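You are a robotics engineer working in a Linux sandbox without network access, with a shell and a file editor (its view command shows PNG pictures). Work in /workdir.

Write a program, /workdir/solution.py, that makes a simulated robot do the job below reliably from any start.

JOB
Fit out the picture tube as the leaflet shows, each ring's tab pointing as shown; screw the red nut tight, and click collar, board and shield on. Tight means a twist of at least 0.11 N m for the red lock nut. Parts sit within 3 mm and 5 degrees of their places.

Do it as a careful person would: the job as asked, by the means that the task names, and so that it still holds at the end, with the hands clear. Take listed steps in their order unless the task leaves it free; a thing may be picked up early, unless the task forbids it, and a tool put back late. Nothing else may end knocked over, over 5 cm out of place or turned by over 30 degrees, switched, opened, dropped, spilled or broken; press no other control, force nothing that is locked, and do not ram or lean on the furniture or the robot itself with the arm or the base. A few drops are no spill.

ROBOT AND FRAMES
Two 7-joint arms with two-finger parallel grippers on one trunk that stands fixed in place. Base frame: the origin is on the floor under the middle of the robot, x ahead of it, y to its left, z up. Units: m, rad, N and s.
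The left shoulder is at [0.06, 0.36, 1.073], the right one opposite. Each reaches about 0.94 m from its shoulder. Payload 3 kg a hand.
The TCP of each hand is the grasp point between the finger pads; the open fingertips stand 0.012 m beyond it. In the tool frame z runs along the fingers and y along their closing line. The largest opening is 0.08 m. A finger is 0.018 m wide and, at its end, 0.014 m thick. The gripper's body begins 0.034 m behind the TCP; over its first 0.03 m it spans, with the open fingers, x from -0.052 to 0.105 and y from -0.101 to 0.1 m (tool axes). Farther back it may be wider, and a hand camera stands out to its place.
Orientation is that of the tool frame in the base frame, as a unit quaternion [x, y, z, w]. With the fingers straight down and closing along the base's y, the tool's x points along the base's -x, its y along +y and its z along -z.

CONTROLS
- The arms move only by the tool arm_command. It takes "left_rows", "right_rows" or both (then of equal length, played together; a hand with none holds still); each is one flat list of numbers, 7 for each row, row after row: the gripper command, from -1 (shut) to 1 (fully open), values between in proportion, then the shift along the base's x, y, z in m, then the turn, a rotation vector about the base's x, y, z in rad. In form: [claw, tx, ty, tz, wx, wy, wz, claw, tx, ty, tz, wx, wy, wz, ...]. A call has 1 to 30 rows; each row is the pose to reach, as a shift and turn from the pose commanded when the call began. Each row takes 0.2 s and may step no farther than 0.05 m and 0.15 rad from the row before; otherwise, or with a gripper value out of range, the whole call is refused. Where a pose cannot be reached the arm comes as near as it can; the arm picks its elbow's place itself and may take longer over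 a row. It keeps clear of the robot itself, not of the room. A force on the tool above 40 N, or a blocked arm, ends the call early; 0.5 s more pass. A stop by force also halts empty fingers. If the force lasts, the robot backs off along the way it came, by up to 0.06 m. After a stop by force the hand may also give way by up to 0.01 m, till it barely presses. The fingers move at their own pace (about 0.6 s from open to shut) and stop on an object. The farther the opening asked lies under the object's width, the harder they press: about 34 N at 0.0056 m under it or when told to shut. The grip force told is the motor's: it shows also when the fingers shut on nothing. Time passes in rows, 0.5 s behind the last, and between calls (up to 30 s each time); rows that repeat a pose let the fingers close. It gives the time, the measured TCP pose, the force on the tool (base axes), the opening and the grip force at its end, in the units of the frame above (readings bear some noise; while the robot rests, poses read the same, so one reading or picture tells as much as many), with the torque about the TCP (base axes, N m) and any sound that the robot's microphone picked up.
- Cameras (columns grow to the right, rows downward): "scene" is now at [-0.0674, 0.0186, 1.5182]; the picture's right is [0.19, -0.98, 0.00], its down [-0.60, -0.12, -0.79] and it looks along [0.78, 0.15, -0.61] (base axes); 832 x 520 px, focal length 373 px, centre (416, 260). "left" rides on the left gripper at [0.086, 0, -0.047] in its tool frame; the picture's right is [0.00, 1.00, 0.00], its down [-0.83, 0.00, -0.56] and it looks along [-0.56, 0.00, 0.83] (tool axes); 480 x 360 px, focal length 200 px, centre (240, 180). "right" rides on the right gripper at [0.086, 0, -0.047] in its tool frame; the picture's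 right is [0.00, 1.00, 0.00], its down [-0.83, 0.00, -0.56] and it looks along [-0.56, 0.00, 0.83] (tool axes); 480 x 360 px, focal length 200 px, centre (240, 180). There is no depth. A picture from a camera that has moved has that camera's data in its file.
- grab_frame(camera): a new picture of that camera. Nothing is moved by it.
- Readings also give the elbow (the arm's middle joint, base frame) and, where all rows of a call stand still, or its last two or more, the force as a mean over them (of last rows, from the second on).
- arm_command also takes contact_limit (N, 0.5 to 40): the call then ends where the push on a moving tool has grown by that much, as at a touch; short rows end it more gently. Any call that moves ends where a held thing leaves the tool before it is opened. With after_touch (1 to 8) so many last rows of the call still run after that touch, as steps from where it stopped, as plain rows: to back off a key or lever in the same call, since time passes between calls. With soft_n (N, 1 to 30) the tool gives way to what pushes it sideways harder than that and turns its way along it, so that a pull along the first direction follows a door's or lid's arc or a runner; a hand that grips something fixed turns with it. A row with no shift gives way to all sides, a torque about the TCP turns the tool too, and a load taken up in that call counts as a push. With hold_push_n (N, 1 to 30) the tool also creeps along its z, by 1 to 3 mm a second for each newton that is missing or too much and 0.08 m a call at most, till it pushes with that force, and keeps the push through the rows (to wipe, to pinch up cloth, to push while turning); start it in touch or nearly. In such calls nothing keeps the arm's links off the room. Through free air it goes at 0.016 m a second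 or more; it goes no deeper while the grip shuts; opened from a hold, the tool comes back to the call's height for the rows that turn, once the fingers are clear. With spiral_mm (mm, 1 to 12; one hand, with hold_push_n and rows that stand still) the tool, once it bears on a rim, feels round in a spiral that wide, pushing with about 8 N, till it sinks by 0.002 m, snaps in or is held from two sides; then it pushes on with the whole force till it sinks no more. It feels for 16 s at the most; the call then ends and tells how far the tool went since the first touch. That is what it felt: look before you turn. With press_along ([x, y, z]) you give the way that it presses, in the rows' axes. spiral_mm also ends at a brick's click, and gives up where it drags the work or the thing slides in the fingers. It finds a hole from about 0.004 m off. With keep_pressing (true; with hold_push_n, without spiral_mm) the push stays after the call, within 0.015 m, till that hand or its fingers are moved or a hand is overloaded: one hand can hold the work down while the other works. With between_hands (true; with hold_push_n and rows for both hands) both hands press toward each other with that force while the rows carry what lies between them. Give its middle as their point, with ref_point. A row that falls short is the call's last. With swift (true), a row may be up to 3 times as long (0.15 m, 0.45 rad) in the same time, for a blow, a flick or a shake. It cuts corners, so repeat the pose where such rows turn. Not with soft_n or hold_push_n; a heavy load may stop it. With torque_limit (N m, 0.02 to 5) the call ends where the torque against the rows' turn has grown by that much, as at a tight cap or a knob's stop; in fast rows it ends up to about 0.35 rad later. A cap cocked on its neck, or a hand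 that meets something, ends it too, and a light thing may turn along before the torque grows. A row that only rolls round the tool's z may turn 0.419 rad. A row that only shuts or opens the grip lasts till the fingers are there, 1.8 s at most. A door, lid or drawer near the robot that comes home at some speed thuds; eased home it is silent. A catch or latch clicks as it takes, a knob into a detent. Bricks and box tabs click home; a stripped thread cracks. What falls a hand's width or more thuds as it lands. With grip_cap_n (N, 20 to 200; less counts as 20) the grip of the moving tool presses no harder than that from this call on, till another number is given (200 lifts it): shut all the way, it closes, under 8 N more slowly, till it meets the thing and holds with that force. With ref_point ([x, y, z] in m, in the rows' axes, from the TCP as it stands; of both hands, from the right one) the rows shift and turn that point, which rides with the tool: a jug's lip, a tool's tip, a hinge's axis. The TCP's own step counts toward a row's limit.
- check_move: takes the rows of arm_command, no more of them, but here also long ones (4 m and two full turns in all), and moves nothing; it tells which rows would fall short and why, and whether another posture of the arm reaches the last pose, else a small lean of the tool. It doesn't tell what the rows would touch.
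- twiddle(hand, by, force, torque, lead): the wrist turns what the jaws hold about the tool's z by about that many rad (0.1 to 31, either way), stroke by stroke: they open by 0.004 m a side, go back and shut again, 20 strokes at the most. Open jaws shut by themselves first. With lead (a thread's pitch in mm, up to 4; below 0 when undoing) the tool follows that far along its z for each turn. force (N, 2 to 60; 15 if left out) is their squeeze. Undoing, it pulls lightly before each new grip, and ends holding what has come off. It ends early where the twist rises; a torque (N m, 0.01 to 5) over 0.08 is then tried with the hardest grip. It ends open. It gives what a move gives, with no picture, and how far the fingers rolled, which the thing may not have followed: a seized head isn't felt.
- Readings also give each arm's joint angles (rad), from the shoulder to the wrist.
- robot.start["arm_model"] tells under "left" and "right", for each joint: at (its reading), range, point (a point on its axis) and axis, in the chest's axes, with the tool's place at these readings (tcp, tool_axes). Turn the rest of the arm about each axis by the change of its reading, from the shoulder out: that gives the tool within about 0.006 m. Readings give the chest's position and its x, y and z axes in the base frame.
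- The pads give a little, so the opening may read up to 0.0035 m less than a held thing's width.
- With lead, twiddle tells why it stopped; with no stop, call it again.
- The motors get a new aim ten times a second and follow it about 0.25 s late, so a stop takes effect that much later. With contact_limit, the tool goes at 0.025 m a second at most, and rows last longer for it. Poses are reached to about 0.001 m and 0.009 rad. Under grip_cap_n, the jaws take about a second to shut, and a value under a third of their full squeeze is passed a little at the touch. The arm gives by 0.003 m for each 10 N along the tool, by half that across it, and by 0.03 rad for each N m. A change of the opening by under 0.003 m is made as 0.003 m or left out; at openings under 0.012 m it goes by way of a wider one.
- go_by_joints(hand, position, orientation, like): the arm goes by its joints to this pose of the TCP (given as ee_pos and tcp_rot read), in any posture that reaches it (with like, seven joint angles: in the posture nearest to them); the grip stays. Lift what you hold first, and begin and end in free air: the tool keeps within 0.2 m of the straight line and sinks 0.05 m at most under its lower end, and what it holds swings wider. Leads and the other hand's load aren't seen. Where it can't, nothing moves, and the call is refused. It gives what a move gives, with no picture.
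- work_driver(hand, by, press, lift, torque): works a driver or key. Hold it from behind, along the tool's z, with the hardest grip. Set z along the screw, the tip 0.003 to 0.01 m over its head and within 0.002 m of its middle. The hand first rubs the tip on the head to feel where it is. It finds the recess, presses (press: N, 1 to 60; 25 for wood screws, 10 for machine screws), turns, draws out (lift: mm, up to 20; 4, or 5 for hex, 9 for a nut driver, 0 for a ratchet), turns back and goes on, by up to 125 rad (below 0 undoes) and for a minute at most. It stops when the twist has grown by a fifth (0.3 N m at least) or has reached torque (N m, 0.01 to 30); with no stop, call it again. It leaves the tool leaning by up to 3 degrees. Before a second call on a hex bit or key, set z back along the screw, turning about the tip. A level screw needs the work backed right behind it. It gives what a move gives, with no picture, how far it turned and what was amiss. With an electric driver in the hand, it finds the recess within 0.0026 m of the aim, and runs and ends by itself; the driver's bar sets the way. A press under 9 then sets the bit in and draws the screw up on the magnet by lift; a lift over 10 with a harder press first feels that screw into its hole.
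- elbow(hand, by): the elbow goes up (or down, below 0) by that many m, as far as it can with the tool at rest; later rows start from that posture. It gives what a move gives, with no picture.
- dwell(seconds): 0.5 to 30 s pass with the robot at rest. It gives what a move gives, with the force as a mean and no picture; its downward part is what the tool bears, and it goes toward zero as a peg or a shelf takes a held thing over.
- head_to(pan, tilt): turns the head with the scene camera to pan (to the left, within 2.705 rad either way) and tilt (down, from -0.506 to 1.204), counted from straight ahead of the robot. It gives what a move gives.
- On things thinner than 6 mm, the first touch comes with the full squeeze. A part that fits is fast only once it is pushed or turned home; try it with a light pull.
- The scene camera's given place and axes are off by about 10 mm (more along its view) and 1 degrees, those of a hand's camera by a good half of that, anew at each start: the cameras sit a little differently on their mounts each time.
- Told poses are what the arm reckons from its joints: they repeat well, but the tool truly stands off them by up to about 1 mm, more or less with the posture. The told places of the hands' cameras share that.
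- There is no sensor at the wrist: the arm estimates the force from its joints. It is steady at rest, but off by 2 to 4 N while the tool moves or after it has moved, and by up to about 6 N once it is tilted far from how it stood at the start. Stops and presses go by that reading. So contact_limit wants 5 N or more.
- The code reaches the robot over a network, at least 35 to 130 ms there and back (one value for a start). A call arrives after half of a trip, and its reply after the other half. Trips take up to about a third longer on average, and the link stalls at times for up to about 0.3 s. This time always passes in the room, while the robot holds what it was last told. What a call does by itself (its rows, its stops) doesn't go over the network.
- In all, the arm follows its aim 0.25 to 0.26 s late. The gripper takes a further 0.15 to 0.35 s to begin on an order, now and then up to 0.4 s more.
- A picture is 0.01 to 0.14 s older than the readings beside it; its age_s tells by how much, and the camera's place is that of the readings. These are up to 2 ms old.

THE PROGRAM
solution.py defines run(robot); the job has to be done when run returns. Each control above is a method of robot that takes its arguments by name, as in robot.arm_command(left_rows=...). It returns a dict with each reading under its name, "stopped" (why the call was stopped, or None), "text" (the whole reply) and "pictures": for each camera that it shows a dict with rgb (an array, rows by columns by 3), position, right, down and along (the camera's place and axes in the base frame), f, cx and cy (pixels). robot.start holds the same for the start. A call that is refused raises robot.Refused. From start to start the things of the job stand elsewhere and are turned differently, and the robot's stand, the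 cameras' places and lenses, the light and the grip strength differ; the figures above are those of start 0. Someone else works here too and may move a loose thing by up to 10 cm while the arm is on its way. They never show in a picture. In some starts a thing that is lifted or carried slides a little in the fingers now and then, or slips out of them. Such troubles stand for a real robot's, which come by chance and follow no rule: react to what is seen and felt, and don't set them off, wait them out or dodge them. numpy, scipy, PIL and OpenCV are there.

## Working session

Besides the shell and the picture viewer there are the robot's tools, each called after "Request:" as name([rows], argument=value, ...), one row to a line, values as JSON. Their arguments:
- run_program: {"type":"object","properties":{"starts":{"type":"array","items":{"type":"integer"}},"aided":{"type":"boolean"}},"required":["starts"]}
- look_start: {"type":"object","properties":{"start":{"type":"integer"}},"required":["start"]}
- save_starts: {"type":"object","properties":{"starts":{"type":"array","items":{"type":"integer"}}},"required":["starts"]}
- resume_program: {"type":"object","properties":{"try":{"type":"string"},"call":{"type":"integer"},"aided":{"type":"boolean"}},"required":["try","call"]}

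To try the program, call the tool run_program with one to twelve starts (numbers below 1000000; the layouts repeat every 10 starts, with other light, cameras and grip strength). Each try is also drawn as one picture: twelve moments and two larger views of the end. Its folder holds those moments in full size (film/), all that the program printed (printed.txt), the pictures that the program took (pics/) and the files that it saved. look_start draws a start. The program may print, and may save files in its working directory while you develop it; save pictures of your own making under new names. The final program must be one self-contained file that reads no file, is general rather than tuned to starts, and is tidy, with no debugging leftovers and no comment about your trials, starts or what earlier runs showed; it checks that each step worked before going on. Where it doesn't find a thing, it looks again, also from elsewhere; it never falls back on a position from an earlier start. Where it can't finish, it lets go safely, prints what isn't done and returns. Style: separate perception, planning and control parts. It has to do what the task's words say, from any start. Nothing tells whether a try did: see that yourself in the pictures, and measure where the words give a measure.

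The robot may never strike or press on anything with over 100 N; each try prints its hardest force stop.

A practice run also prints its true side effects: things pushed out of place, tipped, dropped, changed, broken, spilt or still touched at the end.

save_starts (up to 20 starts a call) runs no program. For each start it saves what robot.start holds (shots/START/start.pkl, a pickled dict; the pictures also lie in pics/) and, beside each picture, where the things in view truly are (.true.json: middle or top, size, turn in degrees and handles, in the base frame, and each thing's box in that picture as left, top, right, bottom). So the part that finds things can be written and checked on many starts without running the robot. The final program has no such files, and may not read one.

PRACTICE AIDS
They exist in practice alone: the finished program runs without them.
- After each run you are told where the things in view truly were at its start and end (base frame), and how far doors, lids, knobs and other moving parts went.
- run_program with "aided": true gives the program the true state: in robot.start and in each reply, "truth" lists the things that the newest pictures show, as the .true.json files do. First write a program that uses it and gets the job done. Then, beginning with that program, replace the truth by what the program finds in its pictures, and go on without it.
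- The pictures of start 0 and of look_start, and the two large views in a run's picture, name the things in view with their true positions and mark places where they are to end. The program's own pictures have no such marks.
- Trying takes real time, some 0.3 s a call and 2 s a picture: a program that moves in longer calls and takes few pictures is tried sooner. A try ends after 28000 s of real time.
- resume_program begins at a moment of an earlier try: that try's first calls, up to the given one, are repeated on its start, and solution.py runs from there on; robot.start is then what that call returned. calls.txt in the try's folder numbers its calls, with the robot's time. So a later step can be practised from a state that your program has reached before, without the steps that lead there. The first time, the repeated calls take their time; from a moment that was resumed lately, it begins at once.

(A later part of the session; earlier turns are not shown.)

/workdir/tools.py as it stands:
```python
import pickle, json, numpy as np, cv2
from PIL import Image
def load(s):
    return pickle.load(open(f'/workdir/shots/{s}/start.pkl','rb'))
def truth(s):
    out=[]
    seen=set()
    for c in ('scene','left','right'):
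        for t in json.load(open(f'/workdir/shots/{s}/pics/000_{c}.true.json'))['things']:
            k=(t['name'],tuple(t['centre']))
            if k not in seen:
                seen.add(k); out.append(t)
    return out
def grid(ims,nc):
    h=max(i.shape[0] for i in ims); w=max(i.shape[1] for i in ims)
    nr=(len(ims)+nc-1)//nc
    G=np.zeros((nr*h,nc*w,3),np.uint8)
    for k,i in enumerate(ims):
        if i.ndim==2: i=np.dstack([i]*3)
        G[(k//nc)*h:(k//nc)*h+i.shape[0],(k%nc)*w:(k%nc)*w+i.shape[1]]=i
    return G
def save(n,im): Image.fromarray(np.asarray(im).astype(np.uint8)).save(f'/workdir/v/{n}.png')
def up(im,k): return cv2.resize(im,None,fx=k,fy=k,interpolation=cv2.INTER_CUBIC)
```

View /workdir/v/a.png

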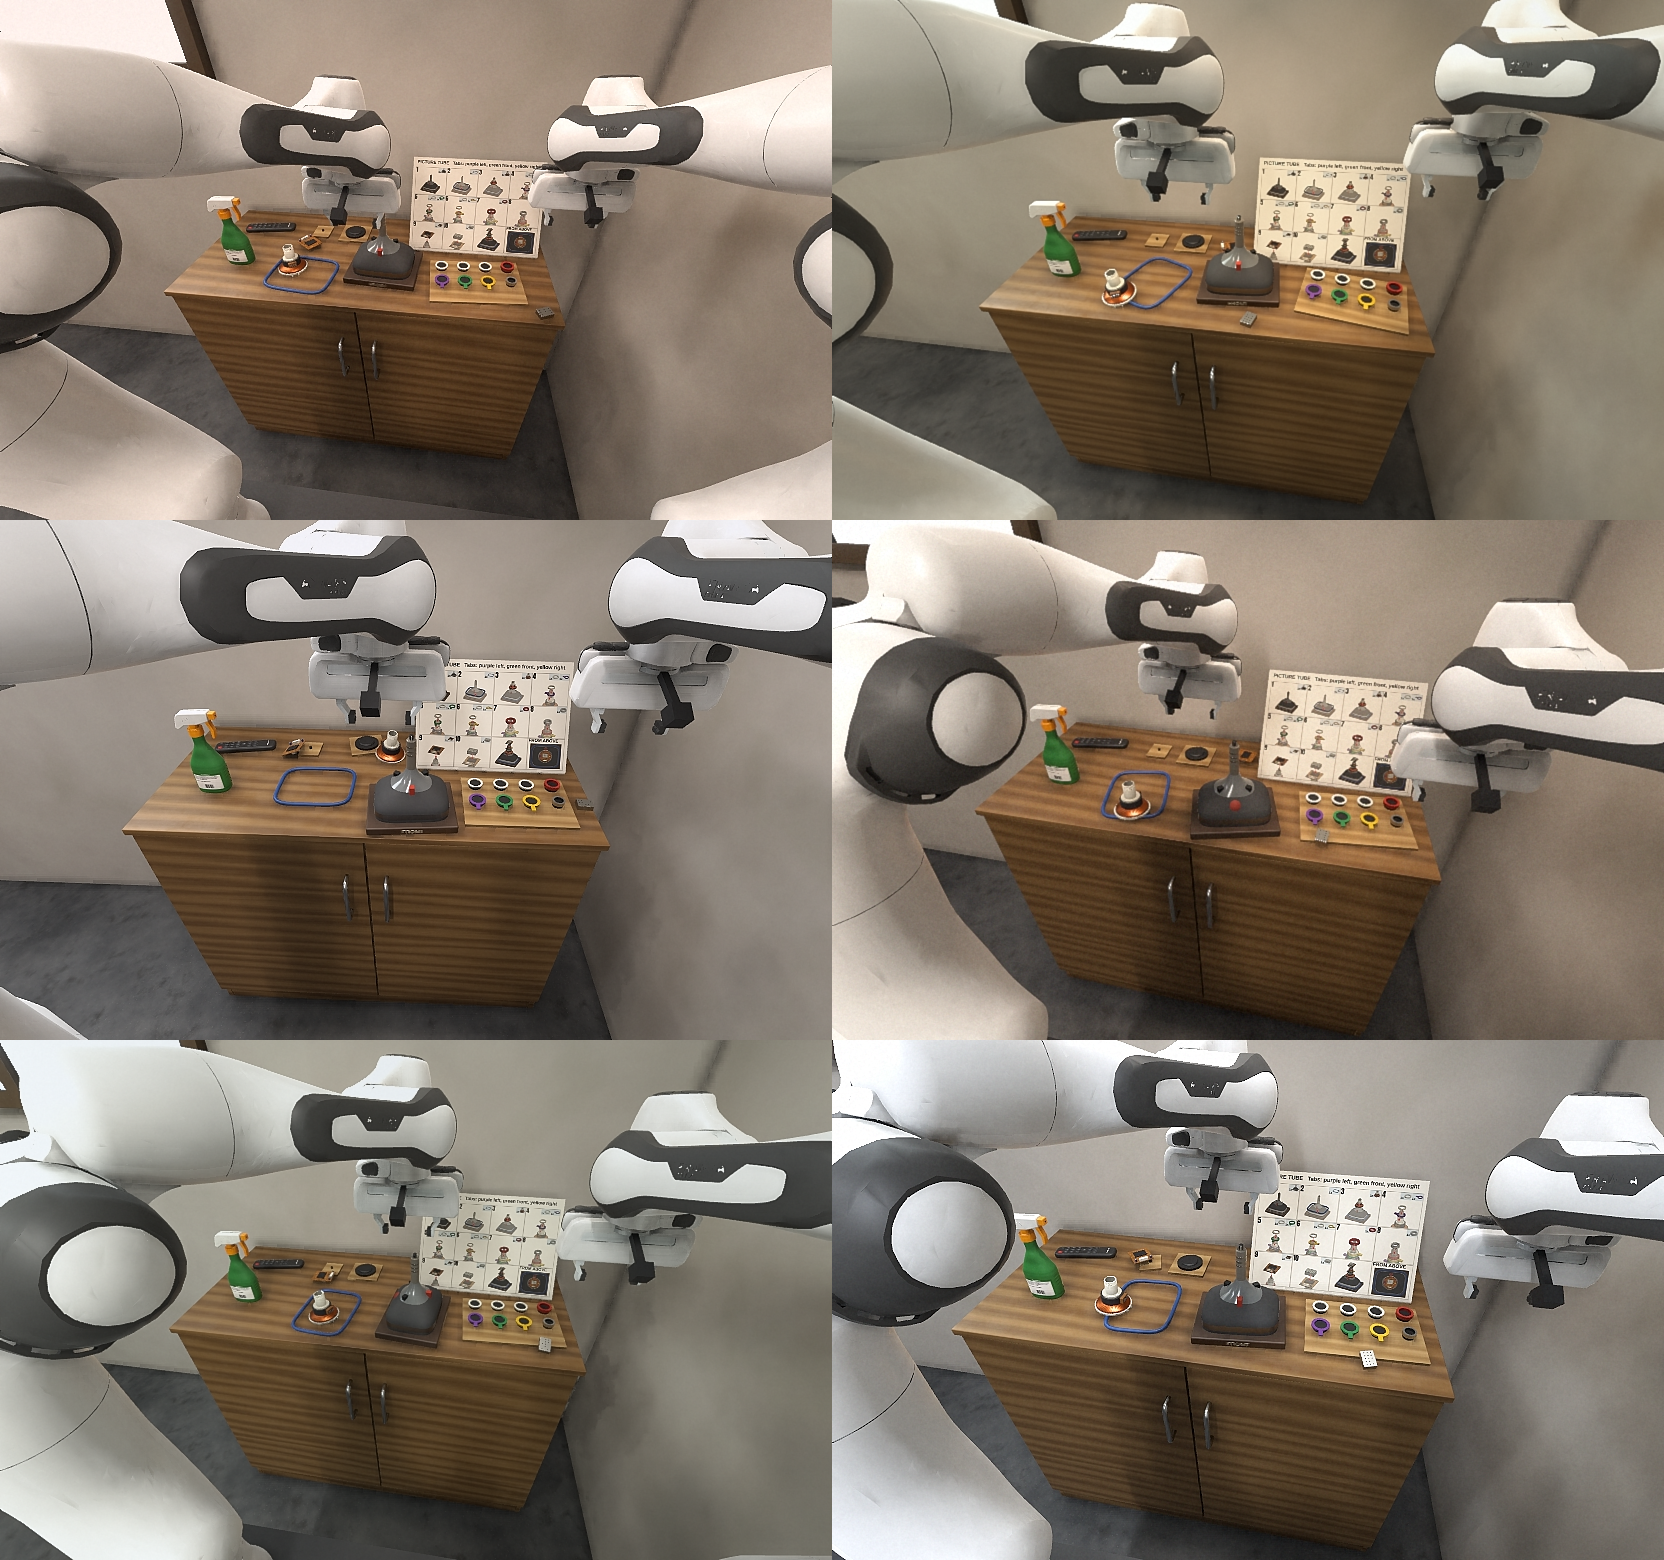

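View /workdir/v/b.png

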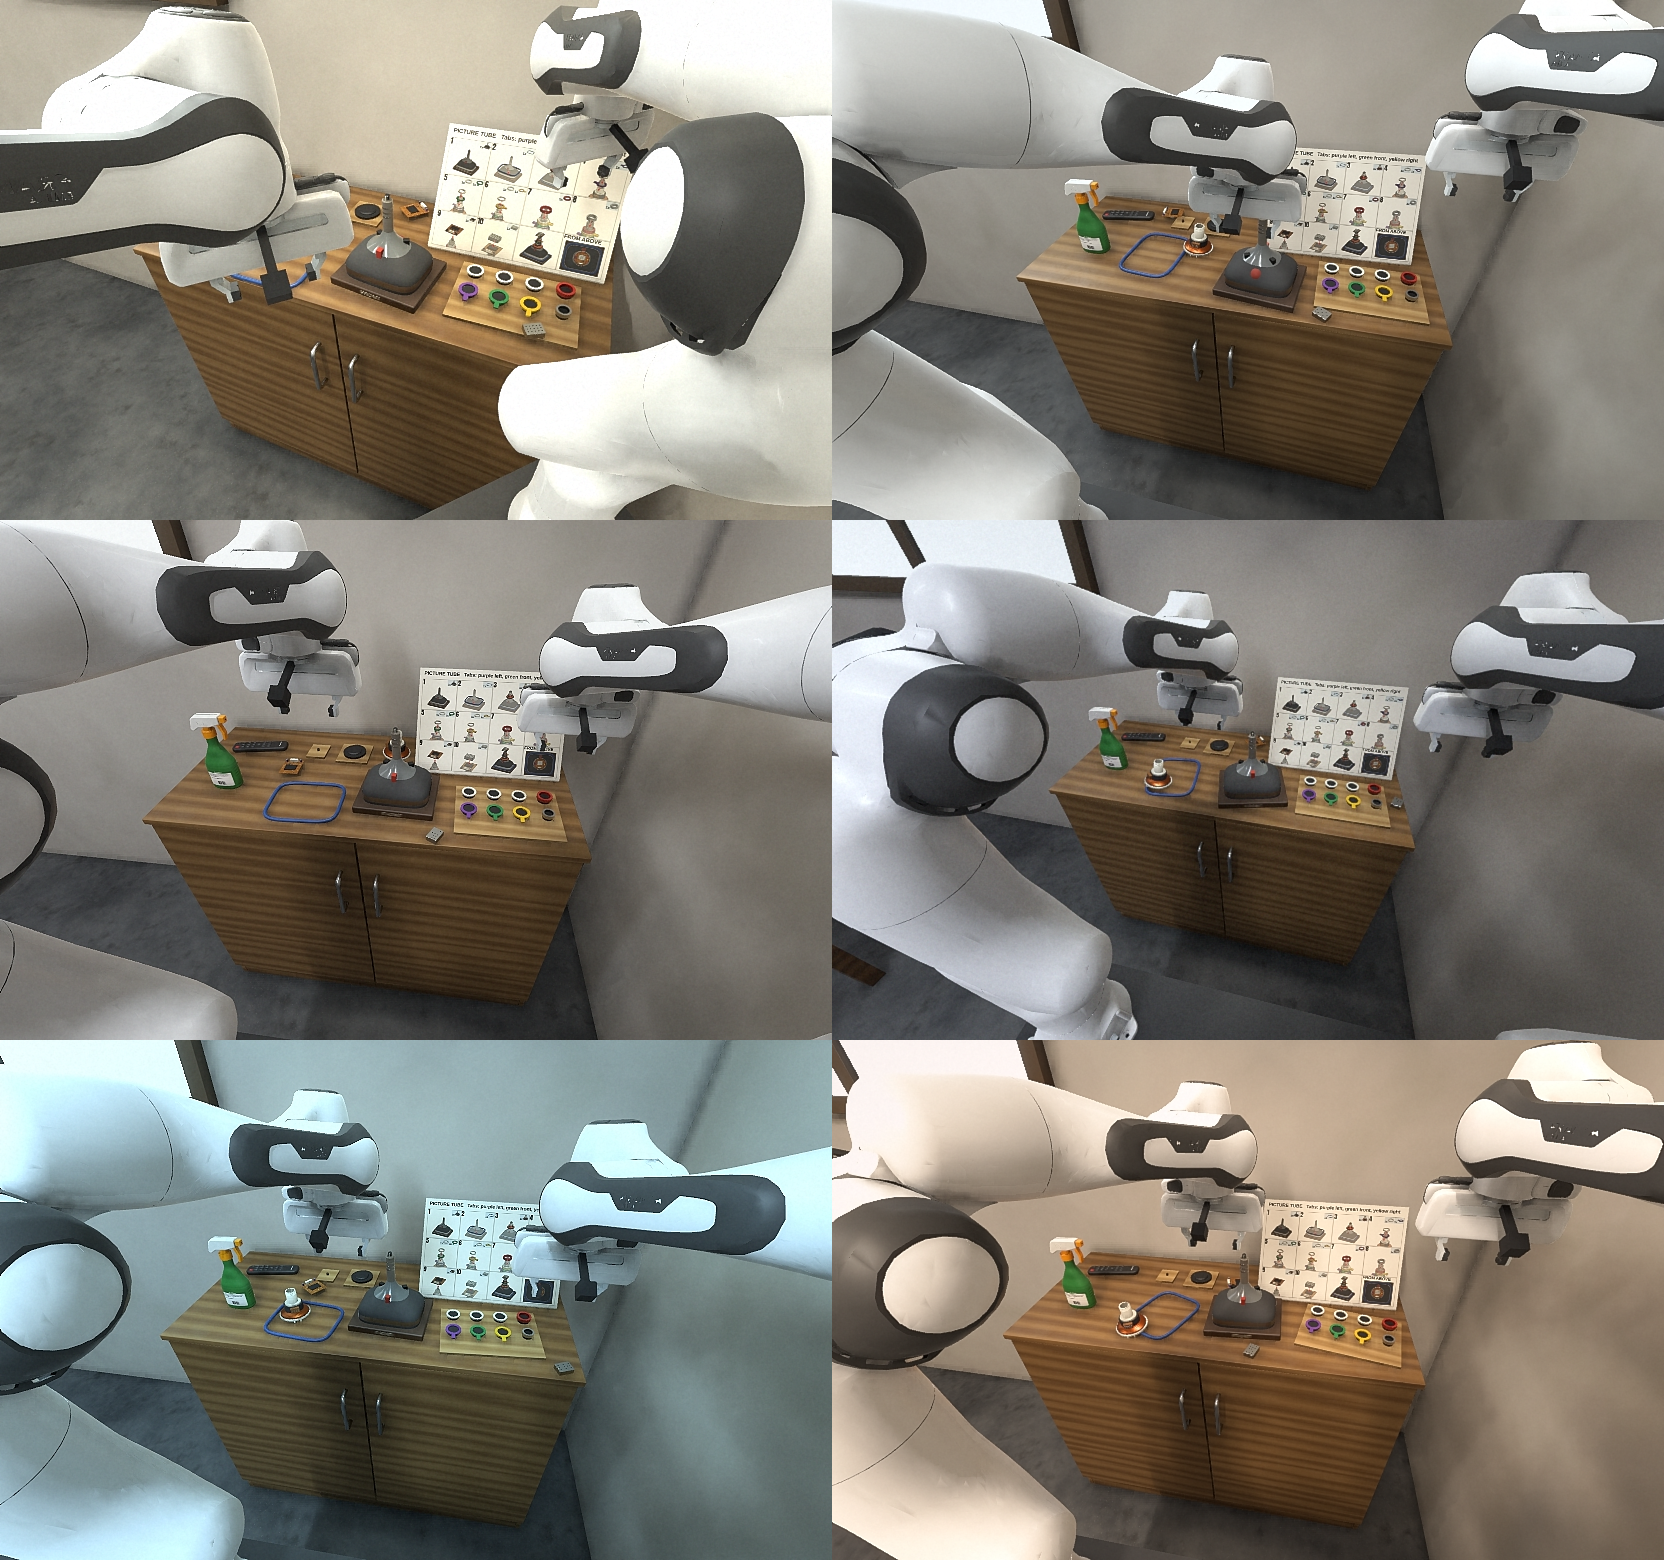

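```bash
cd /workdir; python3 -c "
from tools import *
for s in range(20):
    d=load(s)
    print('---',s,d['left_ee_pos'],d['right_ee_pos'],d['head pan, tilt'],[round(d['pictures'][c]['f']) for c in ('scene','left','right')], d['pictures']['scene']['position'])
    for t in truth(s):
        if 'size' not in t: print('  ??',t); continue
        if any(k in t['name'] for k in ('spacer','magnet','nut','collar')): continue
        if s>=4: print('  ',t['name'],t['centre'],t['yaw'],t['tilt'],t['foot_top_z'], [ (k,t[k]) for k in t if k not in ('name','centre','size','yaw','tilt','foot_top_z','box')])
"
```

```text
--- 0 [0.5051, 0.2238, 1.2406] [0.5842, -0.3419, 1.154] [0.19, 0.661] [373, 200, 200] [-0.0674  0.0186  1.5182]
--- 1 [0.5493, 0.213, 1.1384] [0.6041, -0.2589, 1.14] [0.11, 0.634] [337, 200, 200] [-0.0651  0.0109  1.521 ]
--- 2 [0.5461, 0.2302, 1.2112] [0.6165, -0.2619, 1.2178] [0.145, 0.627] [369, 200, 200] [-0.0653  0.0144  1.5216]
--- 3 [0.5249, 0.0867, 1.2142] [0.5126, -0.2992, 1.2171] [0.042, 0.627] [400, 200, 200] [-0.0643  0.0042  1.5216]
--- 4 [0.6433, 0.2507, 1.153] [0.4635, -0.2205, 1.144] [0.164, 0.635] [392, 200, 200] [-0.0658  0.0162  1.5208]
   picture tube [0.671, 0.167, 0.968] 105.0 0 [0.86, 1.076] []
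   blue degaussing coil [0.698, 0.436, 0.865] 12.0 0 [0.858, 0.872] []
   deflection yoke [0.634, 0.42, 0.903] 89.0 3 [0.86, 0.947] []
   brown neck board [0.931, 0.191, 0.871] 169.0 0 [0.86, 0.883] []
   tin shield [0.621, -0.053, 0.875] 171.0 0 [0.868, 0.881] []
   ring board [0.714, -0.13, 0.869] -85.0 0 [0.86, 0.878] []
  ?? {'name': 'small spray bottle trigger', 'centre': [0.72, 0.619, 1.04], 'handles': [[0.72, 0.613, 1.035]], 'moves': 'turns', 'axis': [1.0, 0.0, 0.0], 'pivot': [0.72, 0.624, 1.063], 'now': -0.0, 'shut_open': [0.0, 20.0], 'box': [224, 196, 235, 213]}
   yoke rest [0.91, 0.335, 0.87] -90.0 0 [0.86, 0.881] []
--- 5 [0.5684, 0.1292, 1.2032] [0.4991, -0.2469, 1.1696] [0.148, 0.644] [350, 200, 200] [-0.066   0.0146  1.5199]
   picture tube [0.694, 0.132, 0.968] -6.0 0 [0.86, 1.076] []
   blue degaussing coil [0.688, 0.391, 0.865] 174.0 0 [0.858, 0.872] []
   deflection yoke [0.67, 0.398, 0.898] -23.0 4 [0.854, 0.942] []
   brown neck board [0.853, 0.464, 0.871] 1.0 0 [0.86, 0.883] []
   tin shield [0.621, -0.217, 0.874] 171.0 20 [0.86, 0.887] []
   ring board [0.715, -0.138, 0.869] -88.0 0 [0.86, 0.878] []
--- 6 [0.6114, 0.1765, 1.181] [0.4935, -0.2933, 1.131] [0.182, 0.668] [406, 200, 200] [-0.0676  0.0178  1.5174]
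   picture tube [0.652, 0.15, 0.968] -85.0 0 [0.86, 1.076] []
   blue degaussing coil [0.667, 0.397, 0.865] -177.0 0 [0.858, 0.872] []
   deflection yoke [0.65, 0.467, 0.905] -4.0 5 [0.86, 0.95] []
   brown neck board [0.856, 0.479, 0.879] -51.0 0 [0.868, 0.891] []
   tin shield [0.568, -0.141, 0.872] 14.0 15 [0.86, 0.884] []
   ring board [0.671, -0.137, 0.869] -88.0 0 [0.86, 0.878] []
   leaflet [0.89, -0.053, 0.993] -89.0 0 [0.86, 1.125] []
   yoke rest [0.86, 0.335, 0.87] -90.0 0 [0.86, 0.881] []
--- 7 [0.3322, -0.047, 1.1656] [0.3922, -0.5716, 1.1714] [-0.419, 0.668] [428, 200, 200] [-0.0744 -0.0399  1.5176]
   picture tube [0.616, -0.299, 0.968] -141.0 0 [0.86, 1.076] []
   blue degaussing coil [0.769, -0.063, 0.865] 47.0 0 [0.858, 0.872] []
   deflection yoke [0.827, -0.222, 0.898] 126.0 4 [0.854, 0.942] []
   brown neck board [0.836, -0.457, 0.871] 2.0 0 [0.86, 0.883] []
   tin shield [0.335, -0.493, 0.875] 73.0 0 [0.868, 0.881] []
   ring board [0.428, -0.513, 0.869] -133.0 0 [0.86, 0.878] []
   leaflet [0.609, -0.645, 0.993] -133.0 0 [0.86, 1.125] []
--- 8 [0.5012, 0.1494, 1.1383] [0.5771, -0.2443, 1.2216] [0.227, 0.66] [368, 200, 200] [-0.0681  0.0221  1.5183]
   picture tube [0.672, 0.147, 0.968] 84.0 0 [0.86, 1.076] []
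   blue degaussing coil [0.731, 0.473, 0.865] 175.0 0 [0.858, 0.872] []
   deflection yoke [0.786, 0.357, 0.901] -90.0 8 [0.853, 0.948] []
   brown neck board [0.952, 0.505, 0.871] -172.0 0 [0.86, 0.883] []
   tin shield [0.583, -0.018, 0.867] 59.0 0 [0.86, 0.873] []
   ring board [0.699, -0.133, 0.869] -91.0 0 [0.86, 0.878] []
--- 9 [0.5329, 0.2895, 1.2155] [0.5919, -0.1946, 1.1328] [0.117, 0.646] [376, 200, 200] [-0.0657  0.0116  1.5197]
   picture tube [0.723, 0.166, 0.968] -92.0 0 [0.86, 1.076] []
   blue degaussing coil [0.669, 0.41, 0.865] -88.0 0 [0.858, 0.872] []
   deflection yoke [0.933, 0.203, 0.898] 167.0 4 [0.854, 0.942] []
   brown neck board [0.805, 0.503, 0.871] 93.0 0 [0.86, 0.883] []
   tin shield [0.579, 0.053, 0.867] -27.0 0 [0.86, 0.873] []
   ring board [0.688, -0.126, 0.869] -90.0 0 [0.86, 0.878] []
   leaflet [0.936, -0.075, 0.993] -90.0 0 [0.86, 1.125] []
  ?? {'name': 'small spray bottle trigger', 'centre': [0.72, 0.619, 1.04], 'handles': [[0.72, 0.613, 1.035]], 'moves': 'turns', 'axis': [1.0, 0.0, 0.0], 'pivot': [0.72, 0.624, 1.063], 'now': -0.0, 'shut_open': [0.0, 20.0], 'box': [216, 203, 228, 220]}
--- 10 [0.5972, 0.2717, 1.1445] [0.5245, -0.2825, 1.1929] [0.202, 0.668] [312, 200, 200] [-0.068   0.0197  1.5175]
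   picture tube [0.695, 0.164, 0.968] -76.0 0 [0.86, 1.076] []
   blue degaussing coil [0.703, 0.435, 0.865] 9.0 0 [0.858, 0.872] []
   deflection yoke [0.669, 0.47, 0.903] -132.0 11 [0.853, 0.952] []
   brown neck board [0.962, 0.206, 0.871] 37.0 0 [0.86, 0.883] []
   tin shield [0.72, -0.285, 0.867] 156.0 0 [0.86, 0.873] []
  ?? {'name': 'small spray bottle trigger', 'centre': [0.72, 0.619, 1.04], 'handles': [[0.72, 0.613, 1.035]], 'moves': 'turns', 'axis': [1.0, 0.0, 0.0], 'pivot': [0.72, 0.624, 1.063], 'now': -0.0, 'shut_open': [0.0, 20.0], 'box': [277, 196, 286, 210]}
   ring board [0.705, -0.118, 0.869] -90.0 0 [0.86, 0.878] []
   yoke rest [0.91, 0.335, 0.87] -90.0 0 [0.86, 0.881] []
--- 11 [0.5574, 0.2617, 1.1705] [0.4931, -0.1781, 1.1516] [0.129, 0.628] [364, 200, 200] [-0.0651  0.0129  1.5215]
   picture tube [0.728, 0.195, 0.968] -94.0 0 [0.86, 1.076] []
   blue degaussing coil [0.674, 0.44, 0.865] 84.0 0 [0.858, 0.872] []
   deflection yoke [0.704, 0.483, 0.898] -58.0 4 [0.854, 0.942] []
   brown neck board [0.827, 0.472, 0.871] 143.0 0 [0.86, 0.883] []
   tin shield [0.588, -0.262, 0.867] -68.0 0 [0.86, 0.873] []
   ring board [0.699, -0.082, 0.869] -86.0 0 [0.86, 0.878] []
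  ?? {'name': 'small spray bottle trigger', 'centre': [0.72, 0.619, 1.04], 'handles': [[0.72, 0.613, 1.035]], 'moves': 'turns', 'axis': [1.0, 0.0, 0.0], 'pivot': [0.72, 0.624, 1.063], 'now': -0.0, 'shut_open': [0.0, 20.0], 'box': [232, 206, 243, 222]}
--- 12 [0.5784, 0.1901, 1.1835] [0.5048, -0.2706, 1.234] [0.183, 0.632] [361, 200, 200] [-0.0661  0.0181  1.5211]
   picture tube [0.729, 0.155, 0.968] -86.0 0 [0.86, 1.076] []
   blue degaussing coil [0.71, 0.397, 0.865] -22.0 0 [0.858, 0.872] []
   deflection yoke [0.636, 0.464, 0.905] -71.0 6 [0.857, 0.952] []
   brown neck board [0.893, 0.208, 0.871] -165.0 0 [0.86, 0.883] []
   tin shield [0.595, 0.114, 0.867] 161.0 0 [0.86, 0.873] []
   ring board [0.711, -0.142, 0.869] -100.0 0 [0.86, 0.878] []
--- 13 [0.6289, 0.1827, 1.2086] [0.5128, -0.3364, 1.2353] [-0.024, 0.632] [336, 200, 200] [-0.0644 -0.0024  1.5212]
   picture tube [0.705, 0.044, 0.968] -85.0 0 [0.86, 1.076] []
   blue degaussing coil [0.786, 0.298, 0.865] 91.0 0 [0.858, 0.872] []
   deflection yoke [0.94, 0.112, 0.902] 136.0 10 [0.854, 0.95] []
   brown neck board [0.946, 0.4, 0.875] 87.0 21 [0.853, 0.898] []
   tin shield [0.739, -0.389, 0.867] 86.0 0 [0.86, 0.873] []
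  ?? {'name': 'small spray bottle trigger', 'centre': [0.77, 0.519, 1.04], 'handles': [[0.77, 0.513, 1.035]], 'moves': 'turns', 'axis': [1.0, 0.0, 0.0], 'pivot': [0.77, 0.524, 1.063], 'now': -0.0, 'shut_open': [0.0, 20.0], 'box': [206, 222, 218, 238]}
--- 14 [0.6097, 0.2546, 1.2081] [0.54, -0.1866, 1.1459] [0.195, 0.634] [423, 200, 200] [-0.0665  0.0193  1.5208]
   picture tube [0.671, 0.167, 0.968] 105.0 0 [0.86, 1.076] []
   blue degaussing coil [0.698, 0.436, 0.865] 12.0 0 [0.858, 0.872] []
   deflection yoke [0.634, 0.42, 0.903] 89.0 3 [0.86, 0.947] []
   brown neck board [0.931, 0.191, 0.871] 169.0 0 [0.86, 0.883] []
   tin shield [0.621, -0.053, 0.875] 171.0 0 [0.868, 0.881] []
   ring board [0.714, -0.13, 0.869] -85.0 0 [0.86, 0.878] []
  ?? {'name': 'small spray bottle trigger', 'centre': [0.72, 0.619, 1.04], 'handles': [[0.72, 0.613, 1.035]], 'moves': 'turns', 'axis': [1.0, 0.0, 0.0], 'pivot': [0.72, 0.624, 1.063], 'now': -0.0, 'shut_open': [0.0, 20.0], 'box': [220, 193, 232, 212]}
--- 15 [0.5773, 0.1428, 1.1707] [0.5243, -0.2097, 1.2131] [0.164, 0.661] [316, 200, 200] [-0.0671  0.016   1.5181]
   picture tube [0.694, 0.132, 0.968] -6.0 0 [0.86, 1.076] []
   blue degaussing coil [0.688, 0.391, 0.865] 174.0 0 [0.858, 0.872] []
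   deflection yoke [0.67, 0.398, 0.898] -23.0 4 [0.854, 0.942] []
   brown neck board [0.853, 0.464, 0.871] 1.0 0 [0.86, 0.883] []
   tin shield [0.621, -0.217, 0.874] 171.0 20 [0.86, 0.887] []
   ring board [0.715, -0.138, 0.869] -88.0 0 [0.86, 0.878] []
--- 16 [0.5586, 0.1947, 1.1676] [0.4683, -0.2815, 1.2318] [0.185, 0.66] [331, 200, 200] [-0.0673  0.0181  1.5183]
   picture tube [0.652, 0.15, 0.968] -85.0 0 [0.86, 1.076] []
   blue degaussing coil [0.667, 0.397, 0.865] -177.0 0 [0.858, 0.872] []
   deflection yoke [0.65, 0.467, 0.905] -4.0 5 [0.86, 0.95] []
   brown neck board [0.856, 0.479, 0.879] -51.0 0 [0.868, 0.891] []
   tin shield [0.568, -0.141, 0.872] 14.0 15 [0.86, 0.884] []
   ring board [0.671, -0.137, 0.869] -88.0 0 [0.86, 0.878] []
   yoke rest [0.86, 0.335, 0.87] -90.0 0 [0.86, 0.881] []
--- 17 [0.4822, -0.0533, 1.1828] [0.3638, -0.4168, 1.2347] [-0.4, 0.675] [326, 200, 200] [-0.0741 -0.0381  1.5168]
   picture tube [0.616, -0.299, 0.968] -141.0 0 [0.86, 1.076] []
   blue degaussing coil [0.769, -0.063, 0.865] 47.0 0 [0.858, 0.872] []
   deflection yoke [0.827, -0.222, 0.898] 126.0 4 [0.854, 0.942] []
   brown neck board [0.836, -0.457, 0.871] 2.0 0 [0.86, 0.883] []
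   tin shield [0.335, -0.493, 0.875] 73.0 0 [0.868, 0.881] []
   ring board [0.428, -0.513, 0.869] -133.0 0 [0.86, 0.878] []
   leaflet [0.609, -0.645, 0.993] -133.0 0 [0.86, 1.125] []
--- 18 [0.6262, 0.2323, 1.2266] [0.6234, -0.2397, 1.1406] [0.206, 0.658] [432, 200, 200] [-0.0676  0.0201  1.5186]
   picture tube [0.672, 0.147, 0.968] 84.0 0 [0.86, 1.076] []
   blue degaussing coil [0.731, 0.473, 0.865] 175.0 0 [0.858, 0.872] []
   deflection yoke [0.786, 0.357, 0.901] -90.0 8 [0.853, 0.948] []
   brown neck board [0.952, 0.505, 0.871] -172.0 0 [0.86, 0.883] []
   tin shield [0.583, -0.018, 0.867] 59.0 0 [0.86, 0.873] []
   ring board [0.699, -0.133, 0.869] -91.0 0 [0.86, 0.878] []
   leaflet [0.922, -0.04, 0.993] -88.0 0 [0.86, 1.125] []
  ?? {'name': 'small spray bottle trigger', 'centre': [0.72, 0.619, 1.04], 'handles': [[0.72, 0.613, 1.035]], 'moves': 'turns', 'axis': [1.0, 0.0, 0.0], 'pivot': [0.72, 0.624, 1.063], 'now': -0.0, 'shut_open': [0.0, 20.0], 'box': [221, 179, 233, 198]}
--- 19 [0.5012, 0.2321, 1.1444] [0.5239, -0.2266, 1.1959] [0.195, 0.656] [399, 200, 200] [-0.0674  0.0192  1.5187]
   picture tube [0.723, 0.166, 0.968] -92.0 0 [0.86, 1.076] []
   blue degaussing coil [0.669, 0.41, 0.865] -88.0 0 [0.858, 0.872] []
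   deflection yoke [0.933, 0.203, 0.898] 167.0 4 [0.854, 0.942] []
   brown neck board [0.805, 0.503, 0.871] 93.0 0 [0.86, 0.883] []
   tin shield [0.579, 0.053, 0.867] -27.0 0 [0.86, 0.873] []
   ring board [0.688, -0.126, 0.869] -90.0 0 [0.86, 0.878] []
```

Request:
look_start(start=4)

```text
time: 0.0
left_ee_pos: [0.6433, 0.2507, 1.153]
left_tcp_rot: [0.0, 1.0, 0.0, 0.0]
left_contact_force: [0.0, 0.0, 0.0]
left_moment: [0.0, 0.0, 0.0]
left_finger_gap: 0.08
left_grip_force: 0.0
left_joint angles: [0.127, 0.098, 0.059, 1.735, -0.005, 1.309, 0.19]
left_elbow: [0.1708, 0.3411, 1.379]
right_ee_pos: [0.4635, -0.2205, 1.144]
right_tcp_rot: [0.0, 1.0, 0.0, 0.0]
right_contact_force: [0.0, 0.0, 0.0]
right_moment: [0.0, 0.0, 0.0]
right_finger_gap: 0.08
right_grip_force: 0.1
right_joint angles: [0.19, -0.415, 0.124, 2.309, 0.052, 1.248, 0.288]
right_elbow: [0.006, -0.3601, 1.3951]
chest position: [0.0001, -0.0001, 1.0728]
chest axes: [[1.0, 0.0, 0.0], [0.0, 1.0, 0.0], [0.0, 0.0, 1.0]]
head pan, tilt: [0.164, 0.635]
pictures: runs/002_start4/pics/000_scene.png, runs/002_start4/pics/000_right.png, runs/002_start4/pics/000_left.png
```

```bash
cd /workdir; cat > base.py <<'E'
import numpy as np, cv2, pickle
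from scipy.spatial.transform import Rotation as Rot
DOWN=Rot.from_quat([0,1,0,0])
def Rz(a): return Rot.from_rotvec([0,0,a])
def Ry(a): return Rot.from_rotvec([0,a,0])
def Rx(a): return Rot.from_rotvec([a,0,0])
class Bot:
    def __init__(s,robot):
        s.r=robot; s.last=robot.start; s.claw={'left':1.,'right':1.}; s.n=0
    def pose(s,h): return np.array(s.last[h+'_ee_pos']),Rot.from_quat(s.last[h+'_tcp_rot'])
    def go(s,h,p=None,R=None,claw=None,step=0.045,astep=0.14,hold=0,**kw):
        if claw is not None: s.claw[h]=claw
        while True:
            p0,R0=s.pose(h)
            if p is None: p=p0
            if R is None: R=R0
            d=np.array(p)-p0; w=(R*R0.inv()).as_rotvec()
            n=max(1,int(np.ceil(max(np.linalg.norm(d)/step,np.linalg.norm(w)/astep))))
            rows=[[s.claw[h],*(d*min(k,n)/n),*(w*min(k,n)/n)] for k in range(1,n+1+hold)]
            s.last=s.r.arm_command(**{h+'_rows':[float(x) for r in rows[:30] for x in r]},**kw)
            if n<=30 or s.last['stopped']: break
        p1,R1=s.pose(h)
        print(h,'go',np.round(p,4),'err',np.round(p1-p,4),round((R1*R.inv()).magnitude(),3),s.last['stopped'],s.last[h+'_contact_force'],s.last[h+'_finger_gap'],list(s.last.get('pictures',{})))
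        return s.last
    def shot(s,c,name=None):
        r=s.r.grab_frame(camera=c); pic=r['pictures'][c]
        s.n+=1
        pickle.dump({'pic':pic,'truth':r.get('truth'),'read':{k:v for k,v in r.items() if k not in('pictures','truth')}},open(f'{name or "s%03d"%s.n}.pkl','wb'))
        return pic
CAM=np.array([0.086,0,-0.047]); ALONG=np.array([-0.5625,0,0.8268])
def view_pose(target,dist,R):
    return np.array(target)-R.apply(ALONG*dist+CAM)
E
cat > exp.py <<'E'
def run(robot):
    b=Bot(robot)
    print(robot.start.keys())
    print(robot.start.get('truth'))
    b.go('left',[0.5,0.42,1.25],DOWN)
    # leaflet centre
    c=np.array([0.90,-0.075,0.993])
    R=Ry(-np.radians(38))*DOWN
    r=b.go('right',view_pose(c+[0,0,0.02],0.30,R),R)
    print(r['text'])
    b.shot('right','all')
    b.shot('scene','scene')
    for i,dz in enumerate((0.085,0.01,-0.03)):
        for j,dy in enumerate((0.15,0.05,-0.05,-0.15)):
            R=Ry(-np.radians([38,38,20][i]))*DOWN
            b.go('right',view_pose(c+[dz*0.3,dy,dz],0.18,R),R,contact_limit=10) if False else b.go('right',view_pose(c+[dz*0.3,dy,dz],0.19,R),R)
            b.shot('right',f'l{i}{j}')
E
cat base.py exp.py > solution.py
```

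```text
(no output)
```

Request:
run_program(starts=[1], aided=true)

```text
start 1: the program ran to its end; ended at 24 s after 28 calls; force stops 0; side effects: none; picture: runs/003_start1/film.png
truly, at the start (base frame, m): picture tube middle [0.728, 0.195, 0.968], turned -94.0 degrees; blue degaussing coil middle [0.674, 0.44, 0.865], turned 84.0 degrees; deflection yoke middle [0.704, 0.483, 0.898], turned -58.0 degrees; purple magnet ring middle [0.672, 0.016, 0.878], turned -86.0 degrees; white spacer middle [0.747, 0.021, 0.878], turned -86.0 degrees; green magnet ring middle [0.677, -0.051, 0.878], turned -86.0 degrees; white spacer middle [0.752, -0.045, 0.878], turned -86.0 degrees; yellow magnet ring middle [0.681, -0.117, 0.878], turned -86.0 degrees; white spacer middle [0.756, -0.112, 0.878], turned -86.0 degrees; red lock nut middle [0.761, -0.179, 0.88], turned 4.0 degrees; steel neck collar middle [0.693, -0.183, 0.88], turned 4.0 degrees; brown neck board middle [0.827, 0.472, 0.871], turned 143.0 degrees; tin shield middle [0.588, -0.262, 0.867], turned -68.0 degrees; ring board middle [0.699, -0.082, 0.869], turned -86.0 degrees; leaflet middle [0.936, -0.075, 0.993], turned -90.0 degrees
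truly, at the end (base frame, m): picture tube middle [0.728, 0.195, 0.968], turned -94.0 degrees; blue degaussing coil middle [0.674, 0.44, 0.865], turned 84.0 degrees; deflection yoke middle [0.704, 0.483, 0.898], turned -58.0 degrees; purple magnet ring middle [0.672, 0.016, 0.878], turned -86.0 degrees; white spacer middle [0.747, 0.021, 0.878], turned -86.0 degrees; green magnet ring middle [0.677, -0.051, 0.878], turned -86.0 degrees; white spacer middle [0.752, -0.045, 0.878], turned -86.0 degrees; yellow magnet ring middle [0.681, -0.117, 0.878], turned -86.0 degrees; white spacer middle [0.756, -0.112, 0.878], turned -86.0 degrees; red lock nut middle [0.761, -0.179, 0.88], turned 4.0 degrees; steel neck collar middle [0.693, -0.183, 0.88], turned 4.0 degrees; brown neck board middle [0.827, 0.472, 0.871], turned 143.0 degrees; tin shield middle [0.588, -0.262, 0.867], turned -68.0 degrees; leaflet middle [0.936, -0.075, 0.993], turned -90.0 degrees; ring board middle [0.699, -0.082, 0.869], turned -86.0 degrees; small spray bottle trigger middle [0.72, 0.619, 1.04], turned to -0.0 degrees (shut 0.0, open 20.0)
truly, parts that move: small spray bottle trigger turns from 0 (shut) to 20 (open) degrees: -0 at the start, -0 to -0 on the way, -0 at the end
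ame': 'ring board', 'centre': [0.699, -0.082, 0.869], 'size': [0.27, 0.185, 0.019], 'yaw': -86.0, 'tilt': 0, 'foot_top_z': [0.86, 0.878]}, {'name': 'leaflet', 'centre': [0.936, -0.075, 0.993], 'size': [0.42, 0.193, 0.265], 'yaw': -90.0, 'tilt': 0, 'foot_top_z': [0.86, 1.125]}]
left go [0.5  0.42 1.25] err [-0.0002  0.      0.0007] 0.005 None [1.7, 0.2, 1.3] 0.08 []
right go [ 0.711  -0.075   1.1205] err [-0.      0.0006 -0.0004] 0.004 None [0.1, -1.5, -0.2] 0.08 []
time: 3.4
left_ee_pos: [0.4997, 0.4207, 1.2502]
left_tcp_rot: [0.0, 1.0, 0.0, 0.001]
left_contact_force: [0.5, 0.5, 1.4]
left_moment: [-0.17, 0.07, 0.07]
left_finger_gap: 0.08
left_grip_force: 0.0
left_joint angles: [0.042, -0.36, -0.143, 1.986, -0.051, 1.511, -0.091]
left_elbow: [0.025, 0.373, 1.397]
right_ee_pos: [0.711, -0.0744, 1.1201]
right_tcp_rot: [0.0, 0.946, -0.001, 0.324]
right_contact_force: [0.1, -1.5, -0.2]
right_moment: [0.13, -0.08, 0.3]
right_finger_gap: 0.08
right_grip_force: 0.1
right_joint angles: [0.304, 0.225, 0.138, 1.852, -0.6, 0.531, 0.871]
right_elbow: [0.2001, -0.3039, 1.3633]
right joints allow a turn about the tool's z of: [1.222, -4.712]
chest position: [0.0002, 0.0001, 1.073]
chest axes: [[1.0, 0.0001, -0.0001], [-0.0001, 1.0, -0.0001], [0.0001, 0.0001, 1.0]]
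head pan, tilt: [0.11, 0.634]
right go [0.8413 0.075  1.1519] err [-0.0123 -0.0136 -0.0032] 0.004 None [1.3, 0.3, -0.7] 0.08 []
right go [ 0.8413 -0.025   1.1519] err [-0.0005  0.0008  0.0002] 0.006 None [0.2, 1.3, -1.2] 0.08 []
right go [ 0.8413 -0.125   1.1519] err [0.0003 0.0005 0.0007] 0.002 None [0.9, 1.4, -1.4] 0.08 []
right go [ 0.8413 -0.225   1.1519] err [ 0.0011 -0.0003 -0.0005] 0.002 None [0.6, 0.5, -0.2] 0.08 []
right go [0.8188 0.075  1.0769] err [ 0.0007 -0.0021  0.0008] 0.003 None [0.4, 1.3, -0.6] 0.08 []
right go [ 0.8188 -0.025   1.0769] err [-0.0012  0.0014 -0.0011] 0.005 None [0.3, 0.4, 0.7] 0.08 []
right go [ 0.8188 -0.125   1.0769] err [-0.0003  0.0004  0.0013] 0.009 None [1.8, 2.2, -1.4] 0.08 []
right go [ 0.8188 -0.225   1.0769] err [-0.0001  0.0001 -0.001 ] 0.001 None [0.0, 0.2, -1.6] 0.08 []
right go [0.8337 0.075  1.0593] err [-0.0032 -0.0568  0.0019] 0.058 None [0.7, -0.8, -1.7] 0.08 []
right go [ 0.8337 -0.025   1.0593] err [-0.0001  0.0003  0.0012] 0.003 None [-0.6, -1.7, 0.6] 0.08 []
right go [ 0.8337 -0.125   1.0593] err [-0.0001 -0.0006 -0.    ] 0.003 None [0.0, -0.4, -1.0] 0.08 []
right go [ 0.8337 -0.225   1.0593] err [0.0001 0.0015 0.0003] 0.005 None [-0.8, -1.1, 0.1] 0.08 []
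```

```bash
cd /workdir; ls runs/003_start1 runs/003_start1/*/; cat runs/003_start1/calls.txt | head; head -c 2500 runs/003_start1/printed.txt
```

```text
runs/003_start1:
all.pkl
calls.txt
film
film.png
l00.pkl
l01.pkl
l02.pkl
l03.pkl
l10.pkl
l11.pkl
l12.pkl
l13.pkl
l20.pkl
l21.pkl
l22.pkl
l23.pkl
pics
printed.txt
scene.pkl
solution.py

runs/003_start1/film/:
00_0s.png
01_0s.png
02_3s.png
03_3s.png
04_10s.png
05_10s.png
06_16s.png
07_16s.png
08_22s.png
09_22s.png
10_24s.png
11_24s.png

runs/003_start1/pics/:
000_left.json
000_left.png
000_right.json
000_right.png
000_scene.json
000_scene.png
003_right.json
003_right.png
004_scene.json
004_scene.png
006_right.json
006_right.png
008_right.json
008_right.png
010_right.json
010_right.png
013_right.json
013_right.png
015_right.json
015_right.png
017_right.json
017_right.png
020_right.json
020_right.png
022_right.json
022_right.png
024_right.json
024_right.png
026_right.json
026_right.png
029_right.json
029_right.png
031_right.json
031_right.png
1 1.8 s arm_command
2 3.4 s arm_command
3 3.4 s grab_frame
4 3.5 s grab_frame
5 5.3 s arm_command
6 5.4 s grab_frame
7 6.6 s arm_command
8 6.7 s grab_frame
9 7.8 s arm_command
10 7.9 s grab_frame
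dict_keys(['stopped', 'text', 'time', 'left_ee_pos', 'left_tcp_rot', 'left_contact_force', 'left_moment', 'left_finger_gap', 'left_grip_force', 'left_joint angles', 'left_elbow', 'right_ee_pos', 'right_tcp_rot', 'right_contact_force', 'right_moment', 'right_finger_gap', 'right_grip_force', 'right_joint angles', 'right_elbow', 'chest position', 'chest axes', 'head pan, tilt', 'truth', 'pictures', 'arm_model'])
[{'name': 'picture tube', 'centre': [0.728, 0.195, 0.968], 'size': [0.212, 0.172, 0.216], 'yaw': -94.0, 'tilt': 0, 'foot_top_z': [0.86, 1.076]}, {'name': 'blue degaussing coil', 'centre': [0.674, 0.44, 0.865], 'size': [0.206, 0.165, 0.014], 'yaw': 84.0, 'tilt': 0, 'foot_top_z': [0.858, 0.872]}, {'name': 'deflection yoke', 'centre': [0.704, 0.483, 0.898], 'size': [0.085, 0.086, 0.082], 'yaw': -58.0, 'tilt': 4, 'foot_top_z': [0.854, 0.942]}, {'name': 'purple magnet ring', 'centre': [0.672, 0.016, 0.878], 'size': [0.042, 0.057, 0.004], 'yaw': -86.0, 'tilt': 0, 'foot_top_z': [0.876, 0.88]}, {'name': 'white spacer', 'centre': [0.747, 0.021, 0.878], 'size': [0.038, 0.038, 0.004], 'yaw': -86.0, 'tilt': 0, 'foot_top_z': [0.876, 0.88]}, {'name': 'green magnet ring', 'centre': [0.677, -0.051, 0.878], 'size': [0.042, 0.057, 0.004], 'yaw': -86.0, 'tilt': 0, 'foot_top_z': [0.876, 0.88]}, {'name': 'white spacer', 'centre': [0.752, -0.045, 0.878], 'size': [0.038, 0.038, 0.004], 'yaw': -86.0, 'tilt': 0, 'foot_top_z': [0.876, 0.88]}, {'name': 'yellow magnet ring', 'centre': [0.681, -0.117, 0.878], 'size': [0.042, 0.057, 0.004], 'yaw': -86.0, 'tilt': 0, 'foot_top_z': [0.876, 0.88]}, {'name': 'white spacer', 'centre': [0.756, -0.112, 0.878], 'size': [0.038, 0.038, 0.004], 'yaw': -86.0, 'tilt': 0, 'foot_top_z': [0.876, 0.88]}, {'name': 'red lock nut', 'centre': [0.761, -0.179, 0.88], 'size':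 [0.039, 0.039, 0.009], 'yaw': 4.0, 'tilt': 0, 'foot_top_z': [0.876, 0.885]}, {'name': 'steel neck collar', 'centre': [0.693, -0.183, 0.88], 'size': [0.031, 0.031, 0.009], 'yaw': 4.0, 'tilt': 0, 'foot_top_z': [0.876, 0.885]}, {'name': 'brown neck board', 'centre': [0.827, 0.472, 0.871], 'size': [0.056, 0.066, 0.023], 'yaw': 143.0, 'tilt': 0, 'foot_top_z': [0.86, 0.883]}, {'name': 'tin shield', 'centre': [0.588, -0.262, 0.867], 'size': [0.038, 0.028, 0.014], 'yaw': -68.0, 'tilt': 0, 'foot_top_z': [0.86, 0.873]}, {'name': 'ring board', 'centre': [0.699, -0.082, 0.869], 'size': [0.27, 0.185, 0.019], 'yaw': -86.0, 'tilt': 0, 'foot_top_z': [0.86, 0.878]}, {'name': 'leaflet', 'centre': [0.9
```

```bash
cd /workdir; cat >> tools.py <<'E'
def pk(run,n):
    import glob
    d=glob.glob(f'/workdir/runs/{run}*')[0] if not str(run).startswith('/') else run
    return pickle.load(open(f'{d}/{n}.pkl','rb'))
def rect(pic,o,ex,ey,w,h,res):
    # sample plane o+ u*ex + v*ey, u in [0,w], v in [0,h]
    u,v=np.meshgrid(np.arange(int(w/res))*res,np.arange(int(h/res))*res)
    P=np.array(o)+u[...,None]*np.array(ex)+v[...,None]*np.array(ey)-pic['position']
    z=P@pic['along']
    x=pic['cx']+pic['f']*(P@pic['right'])/z-0.5; y=pic['cy']+pic['f']*(P@pic['down'])/z-0.5
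    return cv2.remap(pic['rgb'],x.astype(np.float32),y.astype(np.float32),cv2.INTER_CUBIC)
E
python3 -c "
from tools import *
save('a',up(pk('003','all')['pic']['rgb'][::-1,::-1],3))
save('b',grid([pk('003',f'l{i}{j}')['pic']['rgb'][::-1,::-1] for i in range(3) for j in range(4)],4))
"
```

```text
(no output)
```

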